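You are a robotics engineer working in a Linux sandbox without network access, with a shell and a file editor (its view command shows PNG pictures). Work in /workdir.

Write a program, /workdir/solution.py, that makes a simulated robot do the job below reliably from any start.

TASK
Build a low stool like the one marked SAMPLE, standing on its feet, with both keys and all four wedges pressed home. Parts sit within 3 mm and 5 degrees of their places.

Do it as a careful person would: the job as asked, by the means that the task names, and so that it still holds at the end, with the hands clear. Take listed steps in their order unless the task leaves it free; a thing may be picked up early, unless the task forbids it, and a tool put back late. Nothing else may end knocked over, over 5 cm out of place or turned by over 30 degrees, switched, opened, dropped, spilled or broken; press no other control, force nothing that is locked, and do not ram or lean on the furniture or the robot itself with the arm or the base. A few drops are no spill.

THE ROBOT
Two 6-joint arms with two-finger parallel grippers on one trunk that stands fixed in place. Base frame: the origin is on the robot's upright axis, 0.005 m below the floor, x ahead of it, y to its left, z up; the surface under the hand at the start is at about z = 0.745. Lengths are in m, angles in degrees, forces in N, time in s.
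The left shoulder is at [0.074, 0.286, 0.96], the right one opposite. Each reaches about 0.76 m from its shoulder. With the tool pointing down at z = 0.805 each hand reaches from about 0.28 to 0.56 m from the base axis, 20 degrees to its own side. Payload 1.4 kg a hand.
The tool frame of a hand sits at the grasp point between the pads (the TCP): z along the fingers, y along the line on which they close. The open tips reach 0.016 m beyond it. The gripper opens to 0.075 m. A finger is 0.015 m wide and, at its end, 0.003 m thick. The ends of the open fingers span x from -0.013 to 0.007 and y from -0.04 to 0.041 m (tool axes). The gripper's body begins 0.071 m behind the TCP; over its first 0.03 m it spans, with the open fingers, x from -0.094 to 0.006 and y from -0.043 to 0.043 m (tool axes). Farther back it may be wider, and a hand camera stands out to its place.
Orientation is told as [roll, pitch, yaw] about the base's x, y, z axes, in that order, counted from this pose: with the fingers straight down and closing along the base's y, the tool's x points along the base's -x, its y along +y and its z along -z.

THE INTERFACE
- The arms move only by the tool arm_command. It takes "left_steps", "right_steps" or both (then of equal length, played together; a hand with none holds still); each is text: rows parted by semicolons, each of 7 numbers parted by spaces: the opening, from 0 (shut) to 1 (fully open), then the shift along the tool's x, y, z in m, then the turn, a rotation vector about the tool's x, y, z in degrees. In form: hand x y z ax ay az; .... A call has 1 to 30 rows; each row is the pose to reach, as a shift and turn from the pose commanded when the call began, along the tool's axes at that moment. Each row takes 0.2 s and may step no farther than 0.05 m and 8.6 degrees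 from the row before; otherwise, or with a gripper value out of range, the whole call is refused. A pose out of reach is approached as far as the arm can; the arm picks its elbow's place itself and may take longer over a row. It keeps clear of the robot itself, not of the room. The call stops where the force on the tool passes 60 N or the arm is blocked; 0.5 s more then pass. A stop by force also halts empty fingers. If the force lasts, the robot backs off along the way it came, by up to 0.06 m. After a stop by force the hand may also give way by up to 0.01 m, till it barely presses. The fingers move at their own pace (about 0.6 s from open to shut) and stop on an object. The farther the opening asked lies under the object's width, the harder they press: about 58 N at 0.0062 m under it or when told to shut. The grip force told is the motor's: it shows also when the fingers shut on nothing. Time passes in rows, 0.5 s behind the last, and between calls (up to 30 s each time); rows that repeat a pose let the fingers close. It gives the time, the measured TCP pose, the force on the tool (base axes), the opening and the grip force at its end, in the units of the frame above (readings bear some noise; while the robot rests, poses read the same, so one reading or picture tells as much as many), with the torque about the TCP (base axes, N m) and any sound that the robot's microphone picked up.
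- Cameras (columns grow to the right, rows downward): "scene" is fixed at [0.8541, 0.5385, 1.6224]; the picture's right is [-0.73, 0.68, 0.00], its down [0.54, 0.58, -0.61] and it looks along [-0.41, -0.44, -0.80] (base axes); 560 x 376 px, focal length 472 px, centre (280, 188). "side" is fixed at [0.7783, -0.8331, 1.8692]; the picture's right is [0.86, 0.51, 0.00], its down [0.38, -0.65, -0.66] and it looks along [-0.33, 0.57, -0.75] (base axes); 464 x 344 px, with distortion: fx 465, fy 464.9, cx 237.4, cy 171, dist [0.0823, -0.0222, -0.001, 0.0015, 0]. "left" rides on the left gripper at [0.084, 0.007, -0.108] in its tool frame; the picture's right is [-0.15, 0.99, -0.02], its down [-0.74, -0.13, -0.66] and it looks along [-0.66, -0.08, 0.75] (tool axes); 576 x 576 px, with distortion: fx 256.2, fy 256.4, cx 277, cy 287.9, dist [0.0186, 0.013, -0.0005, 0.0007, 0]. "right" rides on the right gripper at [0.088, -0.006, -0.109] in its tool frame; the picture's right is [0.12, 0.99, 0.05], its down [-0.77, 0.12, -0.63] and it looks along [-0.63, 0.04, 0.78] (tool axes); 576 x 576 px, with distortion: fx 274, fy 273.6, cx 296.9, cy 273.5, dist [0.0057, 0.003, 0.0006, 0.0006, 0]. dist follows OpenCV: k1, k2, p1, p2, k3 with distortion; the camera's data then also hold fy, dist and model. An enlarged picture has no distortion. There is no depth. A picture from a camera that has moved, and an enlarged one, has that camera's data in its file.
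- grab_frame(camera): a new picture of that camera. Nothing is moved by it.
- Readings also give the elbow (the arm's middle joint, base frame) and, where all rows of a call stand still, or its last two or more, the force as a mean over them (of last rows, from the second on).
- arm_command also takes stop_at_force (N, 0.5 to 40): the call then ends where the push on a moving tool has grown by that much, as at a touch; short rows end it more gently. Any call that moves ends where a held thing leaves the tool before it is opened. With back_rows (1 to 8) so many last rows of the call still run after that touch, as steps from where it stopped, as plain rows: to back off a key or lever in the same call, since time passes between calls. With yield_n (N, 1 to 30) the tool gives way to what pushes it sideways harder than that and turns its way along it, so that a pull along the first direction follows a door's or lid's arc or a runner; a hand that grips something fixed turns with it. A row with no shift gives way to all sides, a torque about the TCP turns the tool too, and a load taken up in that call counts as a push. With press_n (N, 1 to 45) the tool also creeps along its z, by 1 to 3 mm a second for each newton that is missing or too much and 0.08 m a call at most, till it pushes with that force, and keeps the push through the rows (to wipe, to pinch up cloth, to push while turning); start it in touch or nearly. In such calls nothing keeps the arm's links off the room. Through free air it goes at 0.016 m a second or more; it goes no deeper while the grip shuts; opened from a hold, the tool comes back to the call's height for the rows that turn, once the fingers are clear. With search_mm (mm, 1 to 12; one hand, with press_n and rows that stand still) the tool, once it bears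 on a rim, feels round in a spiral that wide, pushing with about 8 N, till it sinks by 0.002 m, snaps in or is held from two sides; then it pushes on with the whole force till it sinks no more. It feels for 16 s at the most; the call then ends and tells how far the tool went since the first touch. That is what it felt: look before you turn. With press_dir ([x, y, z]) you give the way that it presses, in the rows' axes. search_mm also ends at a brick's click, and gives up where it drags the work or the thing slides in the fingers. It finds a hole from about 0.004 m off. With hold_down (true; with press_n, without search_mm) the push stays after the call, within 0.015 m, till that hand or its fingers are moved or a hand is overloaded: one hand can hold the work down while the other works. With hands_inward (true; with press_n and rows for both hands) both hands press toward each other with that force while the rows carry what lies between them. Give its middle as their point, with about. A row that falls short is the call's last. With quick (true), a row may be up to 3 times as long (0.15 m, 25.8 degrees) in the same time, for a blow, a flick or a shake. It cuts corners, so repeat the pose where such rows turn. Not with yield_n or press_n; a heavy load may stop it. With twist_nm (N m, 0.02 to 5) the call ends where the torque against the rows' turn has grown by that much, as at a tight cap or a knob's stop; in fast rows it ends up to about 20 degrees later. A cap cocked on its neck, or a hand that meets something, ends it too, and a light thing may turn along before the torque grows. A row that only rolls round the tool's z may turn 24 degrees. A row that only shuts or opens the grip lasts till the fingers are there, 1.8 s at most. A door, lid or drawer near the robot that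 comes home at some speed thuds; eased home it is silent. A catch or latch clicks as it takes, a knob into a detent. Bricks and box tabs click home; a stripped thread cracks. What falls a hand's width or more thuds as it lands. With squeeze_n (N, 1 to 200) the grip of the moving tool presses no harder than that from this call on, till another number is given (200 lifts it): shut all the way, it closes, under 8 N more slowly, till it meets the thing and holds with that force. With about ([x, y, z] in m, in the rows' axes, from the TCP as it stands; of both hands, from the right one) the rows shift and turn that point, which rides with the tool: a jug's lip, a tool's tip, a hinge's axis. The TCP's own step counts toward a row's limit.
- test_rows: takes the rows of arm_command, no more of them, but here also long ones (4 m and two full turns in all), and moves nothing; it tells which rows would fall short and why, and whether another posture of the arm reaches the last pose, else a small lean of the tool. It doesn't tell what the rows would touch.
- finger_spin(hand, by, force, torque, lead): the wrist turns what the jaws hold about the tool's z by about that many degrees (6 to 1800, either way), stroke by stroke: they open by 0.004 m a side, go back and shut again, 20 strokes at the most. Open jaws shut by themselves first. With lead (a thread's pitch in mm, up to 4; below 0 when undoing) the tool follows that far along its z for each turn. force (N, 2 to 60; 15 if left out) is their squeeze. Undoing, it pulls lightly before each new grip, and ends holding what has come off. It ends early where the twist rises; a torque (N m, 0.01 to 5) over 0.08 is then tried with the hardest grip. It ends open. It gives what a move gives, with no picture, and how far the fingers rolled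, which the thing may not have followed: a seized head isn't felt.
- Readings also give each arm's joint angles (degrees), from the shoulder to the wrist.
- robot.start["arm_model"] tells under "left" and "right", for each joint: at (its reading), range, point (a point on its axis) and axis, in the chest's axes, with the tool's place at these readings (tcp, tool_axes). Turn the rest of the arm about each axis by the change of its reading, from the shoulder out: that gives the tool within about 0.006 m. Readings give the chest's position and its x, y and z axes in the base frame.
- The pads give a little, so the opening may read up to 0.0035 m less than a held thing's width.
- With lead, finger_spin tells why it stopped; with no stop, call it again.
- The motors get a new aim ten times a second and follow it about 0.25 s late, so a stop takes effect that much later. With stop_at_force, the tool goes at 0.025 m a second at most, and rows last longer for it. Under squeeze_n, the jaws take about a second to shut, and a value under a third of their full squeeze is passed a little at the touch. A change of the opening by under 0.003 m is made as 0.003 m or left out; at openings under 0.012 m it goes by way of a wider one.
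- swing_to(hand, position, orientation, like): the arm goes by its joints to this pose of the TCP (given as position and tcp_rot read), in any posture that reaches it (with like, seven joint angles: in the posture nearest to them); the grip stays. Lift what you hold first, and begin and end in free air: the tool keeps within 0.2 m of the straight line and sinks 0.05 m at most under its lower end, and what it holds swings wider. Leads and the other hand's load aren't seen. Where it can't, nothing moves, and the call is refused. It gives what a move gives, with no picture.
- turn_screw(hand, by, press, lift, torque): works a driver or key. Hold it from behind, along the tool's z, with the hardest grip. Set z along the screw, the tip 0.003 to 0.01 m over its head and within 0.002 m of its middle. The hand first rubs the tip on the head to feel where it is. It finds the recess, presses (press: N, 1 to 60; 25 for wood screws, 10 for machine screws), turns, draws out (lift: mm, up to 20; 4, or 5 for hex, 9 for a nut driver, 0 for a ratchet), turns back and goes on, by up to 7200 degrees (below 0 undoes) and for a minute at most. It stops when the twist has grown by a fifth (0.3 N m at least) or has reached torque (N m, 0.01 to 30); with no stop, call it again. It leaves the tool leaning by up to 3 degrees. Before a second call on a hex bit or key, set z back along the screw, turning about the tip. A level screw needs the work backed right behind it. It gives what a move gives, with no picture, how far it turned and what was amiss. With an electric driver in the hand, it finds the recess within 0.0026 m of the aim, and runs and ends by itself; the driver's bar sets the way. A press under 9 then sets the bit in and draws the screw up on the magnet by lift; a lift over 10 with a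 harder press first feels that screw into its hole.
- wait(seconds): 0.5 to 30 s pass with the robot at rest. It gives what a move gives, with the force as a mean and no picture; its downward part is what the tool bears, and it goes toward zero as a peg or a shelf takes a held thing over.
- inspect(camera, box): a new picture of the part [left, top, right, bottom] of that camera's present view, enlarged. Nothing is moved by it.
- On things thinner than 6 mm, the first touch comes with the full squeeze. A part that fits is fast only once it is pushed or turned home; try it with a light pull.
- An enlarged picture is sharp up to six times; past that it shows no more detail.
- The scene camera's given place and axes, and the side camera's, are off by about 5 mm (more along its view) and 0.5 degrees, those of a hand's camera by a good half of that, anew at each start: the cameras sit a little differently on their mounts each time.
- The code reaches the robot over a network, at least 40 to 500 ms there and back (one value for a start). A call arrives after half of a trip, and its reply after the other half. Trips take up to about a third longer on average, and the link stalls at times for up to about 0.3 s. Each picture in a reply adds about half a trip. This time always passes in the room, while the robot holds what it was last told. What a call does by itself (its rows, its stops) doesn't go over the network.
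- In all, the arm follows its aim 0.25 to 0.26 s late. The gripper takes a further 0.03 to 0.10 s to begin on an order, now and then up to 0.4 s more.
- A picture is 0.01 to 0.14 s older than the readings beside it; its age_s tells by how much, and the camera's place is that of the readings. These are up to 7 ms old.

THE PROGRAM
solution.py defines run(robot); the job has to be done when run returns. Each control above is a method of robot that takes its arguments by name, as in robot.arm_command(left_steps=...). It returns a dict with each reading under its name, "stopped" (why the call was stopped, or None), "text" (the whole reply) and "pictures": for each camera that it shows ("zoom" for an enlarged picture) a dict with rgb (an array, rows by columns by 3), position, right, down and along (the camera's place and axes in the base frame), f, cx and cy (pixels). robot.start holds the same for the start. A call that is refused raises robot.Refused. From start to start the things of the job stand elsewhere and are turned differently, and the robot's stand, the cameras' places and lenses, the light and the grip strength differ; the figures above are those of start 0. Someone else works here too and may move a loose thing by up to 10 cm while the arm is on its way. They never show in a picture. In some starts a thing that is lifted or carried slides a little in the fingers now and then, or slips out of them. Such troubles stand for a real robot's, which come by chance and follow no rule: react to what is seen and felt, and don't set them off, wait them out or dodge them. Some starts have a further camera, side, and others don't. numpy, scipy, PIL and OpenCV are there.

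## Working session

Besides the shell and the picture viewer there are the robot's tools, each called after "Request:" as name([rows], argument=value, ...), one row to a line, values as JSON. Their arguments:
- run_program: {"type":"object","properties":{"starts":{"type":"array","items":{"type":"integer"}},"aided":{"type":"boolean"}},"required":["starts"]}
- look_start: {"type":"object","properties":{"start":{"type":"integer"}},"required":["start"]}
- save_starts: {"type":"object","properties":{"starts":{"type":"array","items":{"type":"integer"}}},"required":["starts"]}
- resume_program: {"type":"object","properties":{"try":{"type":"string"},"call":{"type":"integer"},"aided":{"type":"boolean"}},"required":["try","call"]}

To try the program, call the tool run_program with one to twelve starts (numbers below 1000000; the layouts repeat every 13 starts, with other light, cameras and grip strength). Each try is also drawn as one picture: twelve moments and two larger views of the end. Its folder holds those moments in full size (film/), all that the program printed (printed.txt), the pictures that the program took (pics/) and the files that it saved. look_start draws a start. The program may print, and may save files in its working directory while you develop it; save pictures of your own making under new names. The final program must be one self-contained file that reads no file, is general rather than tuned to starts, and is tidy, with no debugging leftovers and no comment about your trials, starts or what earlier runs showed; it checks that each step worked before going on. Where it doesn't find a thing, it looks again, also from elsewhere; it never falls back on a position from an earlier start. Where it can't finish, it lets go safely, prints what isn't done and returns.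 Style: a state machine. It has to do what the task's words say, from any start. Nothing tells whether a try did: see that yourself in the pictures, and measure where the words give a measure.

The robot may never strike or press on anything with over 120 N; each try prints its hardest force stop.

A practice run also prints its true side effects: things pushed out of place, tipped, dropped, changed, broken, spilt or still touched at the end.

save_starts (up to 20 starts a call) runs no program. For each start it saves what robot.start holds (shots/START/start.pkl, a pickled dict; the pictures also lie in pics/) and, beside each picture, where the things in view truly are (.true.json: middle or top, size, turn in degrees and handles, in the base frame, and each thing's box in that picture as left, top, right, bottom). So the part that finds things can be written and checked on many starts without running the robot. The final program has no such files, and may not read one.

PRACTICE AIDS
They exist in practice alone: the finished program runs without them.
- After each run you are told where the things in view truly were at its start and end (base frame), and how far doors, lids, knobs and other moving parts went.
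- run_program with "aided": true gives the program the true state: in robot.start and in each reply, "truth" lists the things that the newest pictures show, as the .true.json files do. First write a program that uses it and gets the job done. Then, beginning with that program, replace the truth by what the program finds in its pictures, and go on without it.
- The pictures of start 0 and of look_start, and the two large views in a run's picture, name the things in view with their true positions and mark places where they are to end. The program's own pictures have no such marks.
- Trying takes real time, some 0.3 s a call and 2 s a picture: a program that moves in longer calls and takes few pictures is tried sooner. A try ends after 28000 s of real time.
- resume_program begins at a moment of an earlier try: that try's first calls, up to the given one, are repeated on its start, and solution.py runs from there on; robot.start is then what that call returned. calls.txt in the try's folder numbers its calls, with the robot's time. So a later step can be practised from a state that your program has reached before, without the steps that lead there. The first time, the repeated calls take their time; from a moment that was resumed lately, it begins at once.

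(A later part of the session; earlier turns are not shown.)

```bash
cd /workdir && sed -n 420,914p src/j_job.py
```

```text
    def fetch_part(self):
        """Fetch a part that can go straight into the next slot."""
        rig, planner, slot = self.rig, self.planner, self.next_slot()
        way, arms = self.way(slot), planner.arms_for(slot.kind)
        for margin, part in itertools.product(MARGINS, self.supply(slot)):
            plan = planner.choose(slot.kind, part.world(), way, arms, rig.things([part]), rig.busy(), margin)
            if plan:
                self.hands.fetch(part, plan)
                return self.next_step
        return self.shift_part

    def shift_part(self):
        """No part can go straight into the next slot: move one toward a place from which it can."""
        planner, slot = self.planner, self.next_slot()
        if slot is self.slots[STRETCHER] and planner.holder.load:
            self.leave_end(planner.holder)
        for part in self.supply(slot):
            plan = planner.aside(part, self.layout(), [slot]) or planner.tug(part, self.layout())
            if plan:
                self.hands.move(part, plan)
                return self.next_step
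        if planner.holder.load is None:
            return self.drag_part
        self.leave_end(planner.holder)
        return self.shift_part

    # -- the frame -----------------------------------------------------------

    def set_end(self):
        """Lower an end into its foot. The builder keeps hold of the second one, if it has it by its faces."""
        hands, slot, arm = self.hands, self.next_slot(), self.carrier()
        end, foot = arm.load, slot.host.part

        def home(height=0):
            return self.seat(slot) @ hands.mm(0, 0, height)

        hands.carry(arm, home(38), [foot])
        for _ in range(3):
            hands.line_up(arm, lambda: home(22), [foot], home()[:3, 3])
            hands.bring(arm, home(10), step=0.003)
            if self.offset(end, home())[2] < 0.0135:
                hands.bring(arm, home(1.5), step=0.005)
                hands.unsettle(foot, 1)
                hands.watch([arm], [end, foot])
                if self.offset(end, home())[2] < 0.006:
                    break
        else:
            raise Setback("the end doesn't go into its foot")
        slot.part, hands.towed[foot], arm.way_out = end, end, None
        if slot is self.slots[FIRST] or abs(end.T[1, 0]) < 0.5:
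            self.leave_end(arm)
        return self.next_step

    def leave_end(self, arm):
        """Let an end down in its foot and let go of it; with a stretcher in it alone, both lean till its tip rests."""
        hands, end = self.hands, arm.load
        foot, leans = self.slot_of(end).host.part, len(self.scene.family(end)) > 1 and not self.threaded

        def on_edge(lean):
            return hands.mm(21, 0, 0) @ pose(R=rot(Y, leans * lean)) @ hands.mm(-21, 0, 0)

        hands.bring(arm, foot.world() @ on_edge(14) @ hands.mm(0, 0, 23), step=0.003)
        hands.towed.pop(foot, None)
        foot.T = foot.T @ on_edge(tilt_of(end.world()))
        self.scene.loosen(foot, leans, (0, 2.5 * leans, 0))
        hands.unsettle(foot, 1.5)
        hands.release(arm, foot, hands.mm(0, 0, 24), (0.3, 0.3, 0.1), (0.2, 1.2, 0.3))
        hands.withdraw(arm)
        hands.watch([arm], [end])

    def weary_arms(self):
        """The arms that have held an end through several setbacks."""
        return [arm for arm in self.rig.arms.values() if arm.load and arm.fumbles > 4]

    def change_grip(self):
        """Let go of such an end, so that it is looked at and taken anew."""
        self.leave_end(self.weary_arms()[0])
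        return self.next_step

    def take_end(self, slot, shift):
        """Take a standing end by its faces, so that it can be brought to its slot shifted by some millimetres."""
        end = slot.part
        for margin in MARGINS:
            plan = self.planner.hold(slot, end.world(), shift, self.rig.things([end]), margin)
            if plan:
                self.hands.take(end, plan)
                self.hands.towed[slot.host.part] = end
                return
        raise Setback("an end can't be held")

    def bring_near(self):
        """While both hands are free, lay the next part where the builder can take it alone."""
        planner, slot, layout = self.planner, self.next_slot(), self.layout()
        part = self.supply(slot)[0]
        plan = None if planner.delivery(part, layout[part], slot, layout) else planner.aside(part, layout, [slot])
        if plan is None:
            return self.hold_first_end
        self.hands.move(part, plan)
        return self.next_step

    def hold_first_end(self):
        """The holder takes the first end and draws it out, with its foot, to make room for the second."""
        hands, slot, holder = self.hands, self.slots[FIRST], self.planner.holder
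        self.take_end(slot, -SPARE)
        self.levelled = False
        hands.bring(holder, lifted(slot.part.world(), 0.002), self.upright(slot, -SPARE, 2), step=0.008)
        hands.watch([holder], [slot.part], hands.middle(slot.part), 0.22)
        return self.next_step

    def thread(self, home, host, mouth, depth):
        """The builder slides its load along the stretcher's tenon till it is within some millimetres of home."""
        rig, hands, scale = self.rig, self.hands, self.scene.scale
        arm, holder = self.planner.builder, self.planner.holder
        for _ in range(3):
            hands.line_up(arm, lambda: home(61), [host], mouth, [holder])
            held, left = holder.tool.T, 56
            for force in (0, 0, 3, 6, 9):
                push = force * home(0)[:3, 0]
                goal = home(max(left - 14, 36) if left > 46 else depth - 5)
                if force:
                    rig.glide_both({arm: (hands.tool_for(arm, goal), arm.yielding(-push, mouth)),
                                    holder: (held, holder.yielding(push, mouth))}, 0.002)
                    rig.relax(arm, holder)
                else:
                    hands.bring(arm, goal, step=0.003)
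                hands.watch([arm, holder], [arm.load, host])
                left = self.offset(arm.load, home(0))[0] * 1000 / scale
                if DEBUG: print('   thread',force,self.offset(arm.load, home(0))*1000,np.degrees(rotvec(inv(home(0))@arm.load.world())),arm.force,holder.force)
                if left < depth:
                    return
                if left > 53.5:
                    break
        raise Setback("the stretcher doesn't go into an end")

    def fit_stretcher(self):
        hands, arm, holder = self.hands, self.planner.builder, self.planner.holder
        end, stretcher = holder.load, arm.load

        def home(out, height=0):
            return end.world() @ hands.mm(95 + out, 0, 32 + height)

        mouth = (end.world() @ hands.mm(10, 0, 54))[:3, 3]
        hands.carry(arm, home(SPARE + 10, 10))
        hands.watch([holder], [end], mouth, 0.2)
        self.thread(home, end, mouth, 2)
        self.rig.relax(arm)
        sagging = hands.mm(0, 0, 54) @ pose(R=rot(Y, 2)) @ hands.mm(95, 0, -22)
        hands.release(arm, end, sagging, (1, 1.5, 2), (0.5, 1.3, 1.2))
        self.slots[STRETCHER].part, self.levelled = stretcher, False
        hands.withdraw(arm, 0.06)
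        hands.unsettle(end, 1)
        hands.watch([arm, holder], [stretcher], hands.middle(stretcher), 0.3)
        return self.next_step

    def level_stretcher(self):
        """The holder leans the first end back till the stretcher's free tip is a little above its final height."""
        hands, slots, holder = self.hands, self.slots, self.planner.holder
        end, stretcher = slots[FIRST].part, slots[STRETCHER].part
        for _ in range(4):
            level, tip = self.upright(slots[STRETCHER], -SPARE, 3), hands.mm(141, 0, 22)
            point = (level @ tip)[:3, 3]
            self.rig.settle(holder, level @ inv(end.T @ stretcher.T), 0.002, point)
            self.scene.loosen(stretcher, 0.3, 0.3)
            hands.watch([holder], [stretcher], point, 0.25)
            miss = (stretcher.world() @ tip)[:3, 3] - point
            if DEBUG: print('   tip miss',miss*1000)
            if -0.002 < miss[2] < 0.004 and np.linalg.norm(miss) < 0.006:
                self.levelled = True
                return self.next_step
        raise Setback("the stretcher can't be held level")

    def thread_second_end(self):
        """Slide the second end, with its foot, over the stretcher's tip."""
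        hands, arm, stretcher = self.hands, self.planner.builder, self.slots[STRETCHER].part

        def home(out):
            T = stretcher.world()
            x, y, _ = (T @ hands.mm(95, 0, 0))[:3, 3]
            return flat_pose(x, y, 0, yaw_of(T)) @ hands.mm(out, 0, 0) @ pose((T @ hands.mm(141, 0, -31.5))[2, 3] * Z)

        if arm.load is None:
            self.take_end(self.slots[SECOND], -24)
        self.thread(home, stretcher, (stretcher.world() @ hands.mm(141, 0, 22))[:3, 3], 46)
        self.threaded, arm.way_out = True, None
        return self.close_frame

    def gaps(self):
        """How far each end stands off the stretcher's shoulder."""
        stretcher, mortise = self.slots[STRETCHER], self.hands.mm(0, 0, 54)
        return [np.sign(slot.place[0]) * (inv(self.home(slot, stretcher)) @ slot.part.world() @ mortise)[0, 3]
                for slot in (self.slots[FIRST], self.slots[SECOND])]

    def frame_is_open(self):
        """Whether an end is still held, or stands so far off that it would be in its key's way."""
        unkeyed = [gap for gap, key in zip(self.gaps(), self.slots[KEYS]) if key.part is None]
        return bool(self.hands.towed) or (self.closings < 4 and max(unkeyed, default=0) > 0.0018)

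    def close_frame(self):
        """Both hands push the ends home on the stretcher and let go."""
        hands, planner, slots, scale = self.hands, self.planner, self.slots, self.scene.scale
        ends, stretcher = {planner.holder: slots[FIRST], planner.builder: slots[SECOND]}, slots[STRETCHER].part
        for arm, slot in ends.items():
            if arm.load is None:
                self.take_end(slot, 0)
        self.squeeze(1.5, 2, 0.004)
        for force in (4, 8, 14)[min(self.closings, 2):]:
            self.squeeze(0, force, 0.001)
            self.squeeze(-1, 0, 0.001)
            hands.watch(ends, [arm.load for arm in ends])
            if DEBUG: print('   gaps',np.array(self.gaps())*1000)
            if sum(self.gaps()) < 0.003:
                break
        self.closings, hands.towed = self.closings + 1, {}
        self.scene.loosen(planner.stool, (4, 4, 0), (0, 0, 2))
        for arm, slot in ends.items():
            hands.release(arm, planner.stool, slot.home(scale), (2, 0.4, 0.1), (0.2, 1.2, 0.8))
            self.scene.reset(slot.host.part, planner.stool, slot.host.home(scale), (2, 0.6, 0.01), (0.01, 0.01, 1))
        self.jolt()
        for arm in ends:
            hands.withdraw(arm)
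        hands.watch(ends, [slot.part for slot in slots[FIRST:SECOND + 1]], hands.middle(stretcher), 0.35)
        if DEBUG: print('   gaps',np.array(self.gaps())*1000)
        return self.next_step

    def squeeze(self, height, force, step):
        """Push both ends against the stretcher's shoulders, their feet a little ahead."""
        hands, planner, goals = self.hands, self.planner, {}
        for arm, slot, side in ((planner.holder, self.slots[FIRST], 1), (planner.builder, self.slots[SECOND], -1)):
            mortise = self.upright(slot, 0, 54 + height)
            T = mortise @ pose(R=rot(Y, -side)) @ hands.mm(0, 0, -54)
            goals[arm] = hands.tool_for(arm, T), arm.yielding(side * force * mortise[:3, 0], mortise[:3, 3])
        self.rig.glide_both(goals, step)
        if DEBUG: print('   closed',[a.force for a in goals],[np.degrees(rotvec(inv(planner.site)@a.load.world())) for a in goals])

    # -- keys, boards and wedges ---------------------------------------------

    def jolt(self):
        """Allow that the stool has slid and that its joints have worked; the stretcher rests in its mortises."""
        hands, stool = self.hands, self.planner.stool
        hands.unsettle(stool, 1.5)
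        for slot in self.slots:
            if slot.kind == "stretcher":
                resting = slot.home(self.scene.scale) @ hands.mm(0, 0, -0.4)
                self.scene.reset(slot.part, stool, resting, (0.01, 0.01, 0.3), (0.5, 0.15, 0.01))
            elif slot.part and not (slot.kind == "key" and slot.driven):
                self.scene.loosen(slot.part, (0.4, 0.15, 0.1), (0.1, 0.3, 0.2))

    def start_pin(self):
        """Start a key or wedge in its hole: tilted, one edge of its tip dips in and is slid against the wall."""
        rig, hands, planner = self.rig, self.hands, self.planner
        slot, arm = self.next_slot(), self.carrier()
        (rim, tight), host = HOLES[slot.kind], slot.host.part

        def at(height, aside=0.0, tilt=0.0):
            gap = np.sign(slot.lean) * (self.gaps()[int(slot.lean > 0)] / 2 - 0.0006)
            tip = self.seat(slot) @ pose(gap * X) @ hands.mm(*height * Z + aside * tight)
            return tip @ pose(R=rot(np.cross(Z, tight), tilt))

        def has_room(T, slack=0.0):
            tool = hands.tool_for(arm, T)
            return (arm.leeway(tool) > 1
                    and rig.room(arm, [inverse(arm.hand, tool)], arm.gripped + slack, rig.things())[0] > 0.001)

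        def ease(tilt):
            return min(arm.leeway(hands.tool_for(arm, at(rim + 5, 0, tilt))), 20)

        def widest(side):
            usable = (tilt for tilt in side * np.array([11, 8, 5]) if ease(tilt) > min(ease(0) - 1, 8))
            return next((tilt for tilt in usable if has_room(at(rim - 5, 0, tilt))), 2 * side)

        mouth = at(rim)[:3, 3]
        if DEBUG: pin = arm.load
        hands.carry(arm, at(rim + 16) @ hands.mm(6 * np.sign(slot.lean), 0, 0), [host])
        for tilt in sorted(map(widest, (1, -1)), key=lambda tilt: -abs(tilt) - ease(tilt) / 3) * 3:
            side = np.sign(tilt)
            self.jolt()
            hands.line_up(arm, lambda: at(rim + 5, -2.5 * side, tilt), [host], mouth)
            if DEBUG: print('   lined up',tilt,'ease %.0f'%ease(tilt),self.offset(pin, at(rim))*1000,arm.force)
            wall = 2 * side * planner.site[:3, :3] @ tight
            steps = ((-2.5, -2.5, 0 * Z), (-2, 0.5, wall - Z), (-0.7, 0.5, wall - Z), (-6, 0.5, wall - 2 * Z))
            hands.bring(arm, *[at(rim + height, aside * side, tilt) for height, aside, _ in steps], step=0.001,
                        forces=[force for _, _, force in steps])
            if DEBUG: print('   slid',self.offset(pin, at(rim))*1000,arm.force)
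            hands.bring(arm, at(rim - 8), step=0.005, forces=[-4 * Z])
            if DEBUG: print('   straight',self.offset(pin, at(rim))*1000,arm.force)
            rig.relax(arm)
            if self.has_entered(arm):
                break
        else:
            raise Setback("the %s doesn't go into its hole" % slot.kind)
        levels = range(27, 5 if slot.kind == "key" else -1, -3)
        deepest = min(itertools.takewhile(lambda height: has_room(at(height - 1), 0.008), levels), default=27)
        rig.sink(arm, mouth, hands.tool_for(arm, at(deepest))[2, 3], 22 if slot.kind == "key" else 6)
        if deepest == 0:
            rig.press(arm, mouth)
        rig.relax(arm)
        self.leave_pin(arm)
        return self.next_step

    def is_in_hole(self, pin, slack=0.0):
        """Whether a part is a key or wedge with its tip in the next hole, or within some slack of that."""
        slot = self.next_slot()
        if slot is None or slot.kind != pin.kind or pin.kind not in PINS:
            return False
        *aside, height = self.offset(pin, self.seat(slot) @ self.hands.mm(0, 0, HOLES[pin.kind][0]))
        if DEBUG: print('   seen',np.r_[aside,height]*1000)
        return height < slack - 0.0012 and math.hypot(*aside) < slack + 0.008 and tilt_of(pin.world()) < 30

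    def has_entered(self, arm):
        """See whether a hand's load has entered the next hole; then it counts as built in and mustn't be pulled.

        A frame that has gone along with the hand hangs on the pin."""
        hands, slot, pin = self.hands, self.next_slot(), arm.load
        if self.is_in_hole(pin, 0.02):
            self.jolt()
            hands.unsettle(pin, 0.5)
            report = hands.compare(hands.pictures([arm], pin.world()[:3, 3] + 0.006 * Z), [slot.host.part, pin])
            if self.is_in_hole(pin) or is_amiss(report, slot.host.part) or "snap" in self.rig.heard:
                slot.part = pin
        return self.slot_of(pin) is not None

    def leave_pin(self, arm):
        hands, planner, pin = self.hands, self.planner, arm.load
        slot, T = self.slot_of(pin), inv(planner.site) @ pin.world()
        astray = (T - inv(planner.site) @ self.seat(slot))[:3, 3] * (1, 1, 0)
        astray -= np.clip(astray, -0.006, 0.006)
        slot.driven = "snap" in self.rig.heard
        hands.release(arm, planner.stool, shifted(T, -astray), (1, 0.5, 1.5), (1.5, 2, 1), 0.01)
        hands.withdraw(arm, 0.03)
        hands.unsettle(planner.stool, 1000 * np.linalg.norm(astray))
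        self.jolt()
        hands.examine(arm, pin)
        if DEBUG: print('   pin',self.offset(pin, self.seat(self.slot_of(pin)))*1000,np.degrees(rotvec(inv(self.seat(self.slot_of(pin)))@pin.world())))

    def height(self, slot):
        """How far a key or wedge stands above its place."""
        return self.offset(slot.part, self.seat(slot))[2]

    def head(self, slot):
        return apply(slot.part.world(), SHAPES[slot.kind].high * Z * self.scene.scale)

    def proud_pins(self):
        """The slots whose key or wedge isn't home yet."""
        return [slot for slot in self.slots if slot.kind in PINS and slot.part and not slot.driven]

    def poise(self, slot):
        """Put shut fingertips just over a key or wedge; return the arm, and its tool's pose for any such height."""
        rig, planner, pin = self.rig, self.planner, slot.part

        def above(height):
            return pose(self.head(slot) + height * Z, planner.site[:3, :3])

        way = np.array([above(height) for height in (0.02, 0, -0.001 - self.height(slot))])
        plan = planner.approach(make_pokes(slot.kind), way, rig.things([pin]))
        if DEBUG: DEBUG.plan(pin, plan)
        self.hands.go(plan.arm, above(0.02) @ plan.grasp, 0.0)
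        self.hands.watch([plan.arm], [pin])
        rig.glide(plan.arm, above(0.004) @ plan.grasp)
        rig.settle(plan.arm, above(0.004) @ plan.grasp, 0.0012)
        slot.pushes += 1
        return plan.arm, lambda height: above(height) @ plan.grasp

    def ease_off(self, arm, slot, over):
        """Raise the fingertips off a key or wedge and see how far it has gone."""
        pin = slot.part
        pin.T = pin.T @ pose(min(arm.tool.T[2, 3] + arm.force[2] / FLEX - over(0)[2, 3], 0) * Z)
        self.scene.loosen(pin, (0.5, 0.2, 2), (0.5, 1.5, 0.5))
        self.rig.relax(arm)
        self.rig.glide(arm, over(0.025))
        self.jolt()
        self.hands.examine(arm, pin)
        if DEBUG: print('   pin',self.offset(pin, self.seat(slot))*1000,np.degrees(rotvec(inv(self.seat(slot))@pin.world())))

    def drive_key(self):
        """A key has no firm stop: it is pressed nearly home, then on by short strokes with a look after each."""
        rig, slot = self.rig, self.proud_pins()[0]

        def way():
            """Downward, righting the key and leaning it on its end, which keeps its tip out of the mortise."""
            aim = self.seat(slot) @ self.hands.mm(-6 * np.sign(slot.lean), 0, 64)
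            return np.clip((aim[:3, 3] - self.head(slot)) * (30, 30, 0), -0.3, 0.3) - Z

        arm, over = self.poise(slot)
        travel = max(self.height(slot) - 0.005, 0.25 * self.height(slot))
        level, force = rig.sink(arm, self.head(slot), over(-travel)[2, 3], 40, way())
        self.ease_off(arm, slot, over)
        slot.limit = max(slot.limit, force) + 8
        # Once eased, a key may slide under much less force than before, so the strokes begin well short of it.
        level, force, idle = level + max(0.0004 * force, 0.001), 0.6 * force, 0
        for _ in range(35):
            height = self.height(slot)
            if height < 0.0004 or force > (48 if height < 0.002 else min(slot.limit, 48 if height < 0.012 else 40)):
                break
            level -= min(height * min(0.2 + 0.05 * idle, 0.8), 0.004)
            T, lead = arm.bearing(lifted(over(0), level - over(0)[2, 3]), force * way(), self.head(slot))
            rig.glide(arm, over(0.004), T, T, T, T, step=0.005, leads=[share * lead for share in (0, 0, 0.5, 0.85, 1)])
            if DEBUG: print('      sink left %.1f force %s'%(1000*(arm.tool.T[2, 3]-level),arm.force))
            force = max(arm.force[2], 0)
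            self.ease_off(arm, slot, over)
            idle = idle + 1 if self.height(slot) > height - 0.0004 else 0
        slot.driven = self.height(slot) < 0.0004 * min(slot.pushes, 6)
        self.hands.withdraw(arm, 0.02)
        return self.next_step if slot.driven or self.height(slot) < 0.002 else self.square_key

    def square_key(self):
        """Free a key that has stuck, by pinching it flat against its end."""
        rig, hands, slot = self.rig, self.hands, self.proud_pins()[0]
        end = self.slots[FIRST if slot.lean < 0 else SECOND].part

        def astride(height):
            return end.world() @ hands.mm(8 * np.sign(slot.lean), 0, 96 + height)

        plan = self.planner.approach(make_clamps(), np.array([astride(height) for height in (50, 25, 0)]), rig.things())
        if DEBUG: DEBUG.plan(end, plan)
        hands.go(plan.arm, astride(50) @ plan.grasp, plan.opening)
        hands.watch([plan.arm], [end])
        rig.glide(plan.arm, astride(0) @ plan.grasp)
        rig.settle(plan.arm, astride(0) @ plan.grasp, 0.0015)
        rig.set_grip(plan.arm, 0, 5)
        rig.set_grip(plan.arm, plan.opening)
        hands.withdraw(plan.arm)
        self.jolt()
        self.scene.loosen(slot.part, (1, 0.2, 0.5), (0.5, 2, 1.5))
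        hands.examine(plan.arm, slot.part, [end])
        if DEBUG: print('   pin',self.offset(slot.part, self.seat(slot))*1000,np.degrees(rotvec(inv(self.seat(slot))@slot.part.world())))
        return self.next_step

    def drive_wedge(self):
        """Press a wedge harder and harder till it snaps home."""
        rig, slot = self.rig, self.proud_pins()[0]
        arm, over = self.poise(slot)
        rig.sink(arm, self.head(slot), over(-self.height(slot))[2, 3], 6)
        snapped = rig.press(arm, self.head(slot))
        self.ease_off(arm, slot, over)
        slot.driven = snapped or (slot.pushes > 1 and self.height(slot) < 0.0006)
        self.hands.withdraw(arm, 0.02)
        return self.next_step

    def lay_board(self):
        hands, planner, scale = self.hands, self.planner, self.scene.scale
        slot, arm = self.next_slot(), self.carrier()
        board, ends = arm.load, [self.slots[index].part for index in (FIRST, SECOND)]

        def home(height=0):
            a, b = ((end.world() @ hands.mm(0, slot.place[1], 110 + height))[:3, 3] for end in ends)
            return flat_pose(*(a + b) / 2, math.degrees(math.atan2(*(b - a)[1::-1])))

        def proud():
            return max((inv(home()) @ board.world() @ hands.mm(x, 0, 0))[2, 3] for x in (-95, 95))

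        hands.carry(arm, home(38), ends)
        for _ in range(4):
            hands.line_up(arm, lambda: home(26), ends, [(home(20) @ hands.mm(x, 0, 0))[:3, 3] for x in (-95, 95)])
            hands.bring(arm, home(10), step=0.003)
            self.jolt()
            hands.unsettle(board, 1.5)
            hands.watch([arm], [board])
            if DEBUG: print('   board',self.offset(board, home())*1000,proud()*1000,arm.force)
            if proud() < 0.016 * scale:
                hands.bring(arm, home(-3), step=0.003)
                if DEBUG: print('   board',self.offset(board, home())*1000,proud()*1000,arm.force)
                if proud() < 0.003:
                    break
        else:
            raise Setback("the board doesn't go over its tenons")
        self.rig.relax(arm)
        hands.release(arm, planner.stool, slot.home(scale), (0.5, 0.5, 1.5), (0.5, 1, 0.3), 0.009)
        slot.part = board
        hands.withdraw(arm)
        self.jolt()
        hands.watch([arm], [board], home()[:3, 3], 0.3)
        if DEBUG: print('   board',self.offset(board, home())*1000,proud()*1000,arm.force)
        return self.next_step

    def inspect_stool(self):
        """Look closely at both ends of the stool; a wedge that stands proud is pressed again."""
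        hands = self.hands
        self.jolt()
        for key in self.slots[KEYS]:
            for views in hands.look_round(self.head(key), 0.18, 1):
                hands.compare(views, [slot.part for slot in self.slots[WEDGES]])
        for slot in self.slots[WEDGES]:
            slot.driven = self.height(slot) < 0.001 or slot.pushes > 2
        if DEBUG: DEBUG.final(self)
        if self.proud_pins():
            return self.next_step
        for arm in self.rig.arms.values():
            hands.rest(arm)
        return self.report


def run(robot):
    job = Job(robot)
    job.run(job.survey)
```

```bash
cd /workdir && sed -n 275,382p src/h_plan.py
```

```text
        gone = [other.part for other in self.slots[:count]] + [part]
        return self.rig.things(self.parts) + [self.solid(other.kind, T) for other, T in layout.items()
                                              if other.kind in kinds and other not in gone]

    def hold(self, slot, end, shift, obstacles, margin=MARGINS[0]):
        """A plan to bring an end from where it stands to its slot, shifted along the stool by some millimetres."""
        scale = self.scene.scale
        goal = self.site @ slot.home(scale) @ pose(shift * scale / 1000 * X)
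        arm = self.holder if slot is self.slots[FIRST] else self.builder
        return self.choose("end", end, np.array([end, goal]), [arm], obstacles, (), margin, FLIPS[:1])

    def delivery(self, part, start, slot, layout):
        """A plan that would take a part from a pose into a slot when its turn comes, or None."""
        scale = self.scene.scale
        obstacles = self.waiting(slot, layout, part) + self.built(slot, self.site)
        way = self.site @ slot.way(scale)
        wary = self.holding if slot in self.slots[THREADED] else []
        return self.choose(part.kind, start, way, self.arms_for(part.kind), obstacles, wary)

    # -- the site ------------------------------------------------------------

    def zone(self):
        """The rectangle, in the stool's frame, that building needs."""
        return np.array([(-141 - SPARE, -82, 0), (130, 82, 100)]) * self.scene.scale / 1000

    def on_bench(self, points, poses):
        """For each pose, how far the points lie within the bench's known part."""
        local = inv(self.edge) @ poses
        x, y = np.moveaxis(points @ local[:, :2, :3].transpose(0, 2, 1) + local[:, None, :2, 3], 2, 0)
        return np.minimum.reduce([y, x - self.span[0], self.span[1] - x]).min(1)

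    def sites(self, layout):
        """Poses for the stool, the easiest first, judged by the arms' reach."""
        scale, floor = self.scene.scale, self.rig.floor()
        grid = np.meshgrid(np.arange(0.2, 0.65, 0.015), np.arange(-0.3, 0.31, 0.015), np.arange(0, 360, 10))
        x, y, yaw = (axis.ravel() for axis in grid)
        sites = flat_poses(x, y, floor, yaw)
        feet = np.vstack([patch(*np.array([(x - 21, -82), (x + 21, 82)]) * scale / 1000) for x in (-95 - SPARE, 95)])
        sites = sites[self.on_bench(feet, sites) > 0]
        fixed = self.rig.things([part for part in self.parts if part.kind in LOOSE])
        room = np.minimum(self.on_bench(feet, sites) + 0.012, plan_gaps(patch(*self.zone()), sites, fixed))
        sites, costs = sites[room > 0.015], 0.05 / room[room > 0.015]

        def reach(arm, tools, own):
            """At each site, the least cost among some sequences of tool poses."""
            usable = np.flatnonzero(np.isfinite(own))
            totals = [(own[usable] + arm.strain(part[:, None, None] @ tools[:, usable]).max(1)).min(1, initial=np.inf)
                      for part in np.array_split(sites, len(sites) // 300 + 1)]
            return np.concatenate(totals)

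        origin = pose(floor * Z)
        for slot in sorted(self.slots, key=lambda slot: -slot.place[2]):
            grasps, way = self.grasps(slot.kind), slot.way(scale)
            tools, kin = way[[0, -1], None] @ grasps.T, self.supply(slot.kind, layout)
            if slot.kind not in LOOSE:
                kin = kin[[other for other in self.slots if other.kind == slot.kind].index(slot):]
            around = {part: T for part, T in layout.items() if part in kin or part.kind != slot.kind}
            options = []
            for arm in self.arms_for(slot.kind):
                placing = self.hand_costs(arm, grasps, origin @ way, self.built(slot, origin), 0.008)
                taking = np.min([self.taking_costs(arm, slot.kind, layout[part], self.waiting(slot, around, part))
                                 for part in (kin if slot.kind in LOOSE else kin[:1])], axis=0)
                taking = np.minimum(taking, taking[self.twins(slot.kind)]) - grasps.cost
                options.append(reach(arm, tools, placing + np.minimum(taking, MOVE if slot.kind in LOOSE else np.inf)))
            costs = costs + np.min(options, axis=0)
            if slot is self.slots[FIRST]:
                way = np.array([lifted(way[-1], 0.045), shifted(way[-1], -SPARE * scale / 1000 * X)])
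                costs += reach(self.holder, way[:, None] @ grasps.T, grasps.cost)
            if slot.kind == "key":
                head = apply(slot.home(scale), SHAPES["key"].high * Z * scale)
                pokes, way = make_pokes("key"), np.array([pose(head + height * Z) for height in (0.045, 0)])
                own = self.hand_costs(self.builder, pokes, origin @ way, self.built(slot, origin), 0.0)
                costs += np.min([reach(arm, way[:, None] @ pokes.T, own) for arm in self.rig.arms.values()], axis=0)
            sites, costs = sites[np.isfinite(costs)], costs[np.isfinite(costs)]
            if DEBUG>1: print("   ",slot.kind,slot.place,len(sites))
            if not len(sites):
                return []
        for part, T in layout.items():
            if part.kind in ("board", "stretcher"):
                costs += MOVE * (plan_gaps(patch(*self.zone()), sites, [self.solid(part.kind, T)]) < 0.02)
        if DEBUG: print('sites',len(sites),np.sort(costs)[:5])
        return sites[np.argsort(costs)]

    def choose_site(self):
        """Settle on the easiest site at which the whole job can be played through."""
        layout = {part: part.world() for part in self.parts}
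        tried = []
        for site in self.sites(layout):
            if len(tried) < 40 and not any(is_near(site, T, 0.025, 15) for T in tried):
                tried.append(site)
                self.stool.T = lifted(site, -self.rig.floor())
                if self.rehearse(dict(layout)):
                    return site
        return None

    def rehearse(self, layout):
        scale, racked = self.scene.scale, {part: T for part, T in layout.items() if part.kind not in LOOSE}
        end = self.site @ self.slots[FIRST].home(scale)
        hold = self.hold(self.slots[FIRST], end, -SPARE, self.waiting(self.slots[FIRST], racked))
        if hold is None:
            return False
        self.holding = self.holder.solids(inverse(self.holder.hand, hold.way[-1] @ hold.grasp), hold.width)
        for slot in self.slots:
            kin = self.supply(slot.kind, racked)
            if kin:
                part = next((part for part in kin if self.delivery(part, racked[part], slot, racked)), None)
                if DEBUG and not part: print('  no delivery',slot.kind,slot.place)
                if part is None:
```

```bash
cd /workdir && cat src/i_skill.py
```

```text
# ----------------------------------------------------------------------------
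# Handling parts
# ----------------------------------------------------------------------------

HOVER = 0.045


def is_amiss(report, node):
    """Whether a fit's report says that a thing doesn't show where it should."""
    share, weight = report.get(node, (1, 0))
    return (share * weight + 3) / (weight + 3) < 0.5


class Hands:
    """Taking, carrying and releasing parts, with a look before and after each."""

    def __init__(self, rig):
        self.rig, self.scene = rig, rig.scene
        self.towed = {}

    def mm(self, x, y, z):
        """A shift in the stool's millimetres."""
        return pose(np.array([x, y, z]) * self.scene.scale / 1000)

    def middle(self, node):
        return apply(node.world(), node.shape.middle * self.scene.scale)

    def lowest(self, node, T=None):
        """The height of a thing's lowest point, as it is or at a pose."""
        return heights(self.scene.solid(node, (node.world() if T is None else T)[None]))[0]

    # -- looking -------------------------------------------------------------

    def unsettle(self, node, millimetres):
        """Allow that a thing has slid in the fingers, or on what it stands on."""
        holder = next((arm for arm in self.rig.arms.values() if arm.load is node), None)
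        if holder:
            self.scene.loosen(node, *millimetres * np.array([(1, 0.05, 1), (0.1, 1.4, 0.1)]), holder.tool.T)
        else:
            self.scene.loosen(node, *millimetres * np.array([(1, 1, 0), (0, 0, 0.5)]), WORLD)

    def follow(self):
        """A foot goes where the end that stands in it goes."""
        for foot, end in self.towed.items():
            T = end.world()
            self.scene.reset(foot, self.rig.bench, flat_pose(*T[:2, 3], 0, yaw_of(T)), (1, 1, 0), (0, 0, 1))

    def shove(self, node, millimetres):
        """Allow that a thing, with all that it is built into, has been shifted well."""
        root = next(link for link in node.chain() if link.parent.parent is None)
        self.unsettle(root, millimetres)
        if root is not node:
            self.scene.loosen(node, 1.5, 1.5)

    def pictures(self, arms, point=None, span=0.15):
        """Views from some hands, and close ones round a point from all cameras that see it; anew if a hand stirs."""
        rig = self.rig
        close = [name for name, camera in rig.cameras.items() if point is not None
                 and distance(camera.world(), pose(point)) > 1.1 * span and rig.sees(name, point, span)]
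        for _ in range(3):
            views = [rig.picture(arm.hand) for arm in arms]
            tools = [arm.tool.T for arm in arms]
            views += [rig.picture(name, point, span) for name in close[::-1]][::-1]
            if all(is_near(arm.tool.T, T, 0.0002, 0.04) for arm, T in zip(arms, tools)):
                break
            if DEBUG: print('   stirred')
        return views

    def compare(self, views, subjects=(), shift=6):
        """Fit the scene to some views, in which the subjects may have shifted by some millimetres."""
        self.follow()
        report = self.rig.fit(views, subjects, lambda node: self.shove(node, shift))
        if DEBUG: DEBUG.looked(self, views, report, subjects)
        return report

    def watch(self, arms, subjects=(), point=None, span=0.15, shift=6):
        """Look with some hands, and closely round a point; the subjects must show about where expected."""
        report = self.compare(self.pictures(arms, point, span), subjects, shift)
        for node in subjects:
            if is_amiss(report, node):
                raise Setback("the %s isn't where it should be" % node.kind, node)
        return report

    def look_round(self, point, span, count=3):
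        """Go to places from which the free hands see a point, the best one last, and yield the views at each."""
        for arm, T in self.rig.vantages(point, span, count)[::-1]:
            with contextlib.suppress(NoWay):
                self.go(arm, T, FULL_OPENING)
                yield self.pictures([arm], point, span)

    def examine(self, arm, part, subjects=()):
        """Look at a part with one hand; at a small one also closely."""
        small = part.shape.radius < 0.05
        return self.watch([arm], [part, *subjects], self.middle(part) if small else None, 0.1)

    # -- moving --------------------------------------------------------------

    def rest(self, arm, turn=45, wary=()):
        """Put an empty hand up and aside, well clear of the other arm, looking toward the middle of the bench."""
        usual, wary = tool_pose((0.29, 0.34 * arm.side, 1.02), -turn * arm.side, 15), [*wary, *self.rig.partner(arm)]
        for swing in (0, 20, 40, 60):
            T = pose(arm.shoulder, rot(Z, swing * arm.side)) @ pose(-arm.shoulder) @ usual
            bodies = arm.bodies([inverse(arm.hand, T)], FULL_OPENING)
            if all(clearances(body, wary, 0.07)[0] > 0.06 for body, _ in bodies):
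                break
        if not is_near(arm.tool.T, T, 0.04, 10):
            self.rig.travel(arm, T)

    def go(self, arm, T, opening=None):
        """Take a tool through free air to a pose; the other hand first makes room, if it is empty."""
        for other in self.rig.free_arms():
            if other is not arm and arm.leeway(T) > -1:
                self.rest(other, wary=arm.solids(inverse(arm.hand, T), arm.width))
        if opening is not None:
            arm.grip = opening / FULL_OPENING
        self.rig.travel(arm, T)

    @staticmethod
    def tool_for(arm, T):
        """The tool's pose that gives its load a pose."""
        return T @ inv(arm.load.T)

    def bring(self, arm, *poses, step=0.012, forces=()):
        """Take a load straight through some poses, its origin exerting a force at each."""
        leads = [arm.yielding(force, T[:3, 3]) for force, T in zip(forces, poses)]
        self.rig.glide(arm, *[self.tool_for(arm, T) for T in poses], step=step, leads=leads)

    def carry(self, arm, T, subjects=()):
        """Take a load through free air to a pose, and see how it sits in the fingers there."""
        self.go(arm, self.tool_for(arm, T))
        self.unsettle(arm.load, 0.4)
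        self.examine(arm, arm.load, subjects)

    def line_up(self, arm, goal, subjects, mouths, helpers=()):
        """Bring a load before the mouths of its joints, as closely as looking again allows; the goal is a function."""
        mouths = np.atleast_2d(mouths)
        self.bring(arm, goal())
        self.unsettle(arm.load, 0.3)
        self.watch([arm, *helpers], [arm.load, *subjects], mouths.mean(0), 0.12 + np.ptp(mouths, axis=0).max())
        self.rig.settle(arm, self.tool_for(arm, goal()), 0.0014, mouths)
        arm.way_out = arm.tool.T

    # -- taking and releasing ------------------------------------------------

    def take(self, part, plan):
        """Come down on a part and shut the fingers on it."""
        rig, arm = self.rig, plan.arm

        def target(height):
            return lifted(part.world() @ plan.flip @ plan.grasp, height)

        if DEBUG: DEBUG.plan(part, plan)
        self.go(arm, target(HOVER), plan.opening)
        if part.parent is rig.bench:
            self.unsettle(part, 5)
        if part not in self.watch([arm], [part]):
            raise Setback("the %s is out of sight" % part.kind, part)
        rig.glide(arm, target(0.014))
        self.watch([arm], [part])
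        arm.trim(0.5)
        rig.glide(arm, target(0), step=0.006)
        rig.settle(arm, target(0), 0.002, tries=3)
        rig.set_grip(arm, 0, 5)
        if abs(arm.width + 0.0007 - plan.width) > 0.0025:
            rig.set_grip(arm, plan.opening)
            raise Setback("the fingers didn't shut squarely on the %s" % part.kind, part)
        self.attach(part, plan)

    def attach(self, part, plan):
        """The pads square and centre the part that they hold."""
        arm = plan.arm
        T = inv(arm.tool.T) @ part.world() @ plan.flip
        axis = np.abs(T[1, :3]).argmax()
        R = turned(np.cross(T[:3, axis] * np.sign(T[1, axis]), Y)) @ T[:3, :3]
        pinched = apply(inv(T), PAD)
        pinched[axis] = apply(plan.grasp, PAD)[axis]
        self.scene.reset(part, arm.tool, pose(PAD - R @ pinched, R), (1.2, 0.5, 1.2), (0.4, 2, 0.4), arm.tool.T)
        arm.load, arm.gripped, arm.source, arm.fumbles = part, plan.width, part.world(), 0
        arm.locate(arm.q)

    def fetch(self, part, plan):
        """Take a part and lift it clear; higher, if it swings down in the fingers."""
        arm = plan.arm
        self.take(part, plan)
        base = self.lowest(part)
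        for _ in range(3):
            arm.way_out = lifted(arm.tool.T, HOVER)
            self.rig.glide(arm, arm.way_out)
            arm.trim(0.7)
            self.examine(arm, part)
            if self.lowest(part) > base + HOVER / 4:
                break

    def back_out(self, arm):
        """After a setback, take a load out of the joint that it was going into, and see how it sits in the fingers."""
        arm.fumbles += 1
        if arm.way_out is not None:
            way_out, arm.way_out = arm.way_out, None
            self.rig.glide(arm, way_out, step=0.005)
        part = arm.load
        if is_amiss(self.compare(self.pictures([arm], self.middle(part), 3 * part.shape.radius), [part], 15), part):
            arm.fumbles += 1

    def release(self, arm, parent, T, millimetres, degrees, slack=0.014):
        """Open the fingers; the part is then expected at a pose against a new parent."""
        part = arm.load
        self.rig.set_grip(arm, arm.gripped + slack)
        arm.load = arm.way_out = None
        self.scene.reset(part, parent, T, millimetres, degrees)
        arm.locate(arm.q)

    def let_slip(self, arm):
        """Open the fingers; the part is expected where it was taken from, if that is below, or else on what is."""
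        T = arm.load.world()
        below = np.linalg.norm((T - arm.source)[:2, 3]) < 0.015
        T = arm.source if below else lifted(T, self.rig.ground(self.middle(arm.load)) - self.lowest(arm.load))
        self.release(arm, self.rig.bench, inv(self.rig.bench.T) @ T, *ASKEW)

    def shed(self, arm, T):
        """Lower a load by feel toward a pose, however it hangs in the fingers, and let go."""
        tool = self.tool_for(arm, T)
        self.go(arm, lifted(tool, 0.07))
        self.rig.sink(arm, tool[:3, 3], tool[2, 3], TOUCH)
        self.rig.relax(arm)
        self.let_slip(arm)
        self.withdraw(arm)

    def withdraw(self, arm, height=HOVER):
        """Raise an empty hand in the plane of its pads, on a slant where that gives it more room."""
        rig, T = self.rig, arm.tool.T
        obstacles, level = rig.things() + rig.partner(arm), unit(np.cross(T[:3, 1], Z))

        def goal(slant):
            return shifted(T, height * (np.cross(level, T[:3, 1]) + slant * level))

        def merit(slant):
            path = straight(arm, T, goal(slant), height / 6)
            gaps = [-1] if path is None else rig.room(arm, path, arm.width, obstacles)
            return min(gaps) + np.mean(gaps) - 0.002 * abs(slant)

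        rig.glide(arm, goal(max((0, -0.4, 0.4, -0.9, 0.9), key=merit)))
        arm.trim(0.7)

    def slip_out(self, arm):
        """Draw the lower finger from under a part along the bench, steepening it so that the part slides off."""
        T = arm.tool.T
        up = T[:3, 1] * np.sign(T[2, 1])
        tip, ahead, slope = apply(T, 0.016 * Z) - arm.width / 2 * up, unit(up * (1, 1, 0)), np.degrees(np.arccos(up[2]))
        goals = (pose(tip - 0.03 * ahead, rot(np.cross(Z, ahead), share * (48 - slope))) @ pose(-tip) @ T
                 for share in (1, 0.7, 0.4, 0))
        self.rig.glide(arm, next((goal for goal in goals if arm.leeway(goal) > 0), T), step=0.008, leads=[arm.lead])

    def move(self, part, plan):
        """Fetch a part and set it on the bench at the end of a plan's way; firmly, if it is to drop over an edge."""
        rig, arm, T = self.rig, plan.arm, plan.way[-1]
        self.fetch(part, plan)
        level = lifted(T, -self.lowest(part, T))
        rest = settled(part.kind, self.scene.scale, level)
        drop = angle_between(rest, level)
        force, rides_finger = 4 * (drop > 5), drop > 30
        self.carry(arm, lifted(rig.bench.T @ level, 0.04))
        self.bring(arm, lifted(rig.bench.T @ level, 0.006))
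        rig.settle(arm, self.tool_for(arm, lifted(rig.bench.T @ level, 0.006)), 0.002, tries=3)
        self.bring(arm, lifted(rig.bench.T @ level, -0.002), step=0.004, forces=[-force * Z])
        self.release(arm, rig.bench, rest, 0.01, 0.01, 0.034 if rides_finger else 0.014)
        if rides_finger:
            self.slip_out(arm)
        self.unsettle(part, 3 + force)
        self.withdraw(arm)
        self.watch([arm], [part])

    def drag(self, part, plan):
        """Bear on a part with the shut fingertips and draw it along a plan's way, over which they come in."""
        rig, arm = self.rig, plan.arm
        tool, pull = plan.way[0] @ plan.grasp, (plan.way[-1] - plan.way[0])[:3, 3]
        crown = apply(plan.grasp, 0.016 * Z)

        def target(height, share=0):
            return shifted(tool, apply(part.world() - plan.way[0], crown) + height * Z + share * pull)

        if DEBUG: DEBUG.plan(part, plan)
        self.go(arm, target(HOVER, 1), 0.0)
        self.watch([arm], [part])
        rig.glide(arm, target(0.012, 1), target(0.012))
        self.examine(arm, part)
        rig.settle(arm, target(0.005), 0.0015)
        leads = [arm.yielding(force, apply(part.world(), crown)) for force in (-5 * Z, 2 * unit(pull) - 5 * Z)]
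        rig.glide(arm, target(0), target(0, 1), step=0.004, leads=leads)
        if DEBUG: print('!!  dragged',pull*1000,arm.force,(arm.tool.T-target(0,1))[:3,3]*1000)
        rig.relax(arm)
        rig.glide(arm, target(HOVER, 1))
        self.scene.reset(part, rig.bench, inv(rig.bench.T) @ shifted(part.world(), pull), *ASKEW)
```

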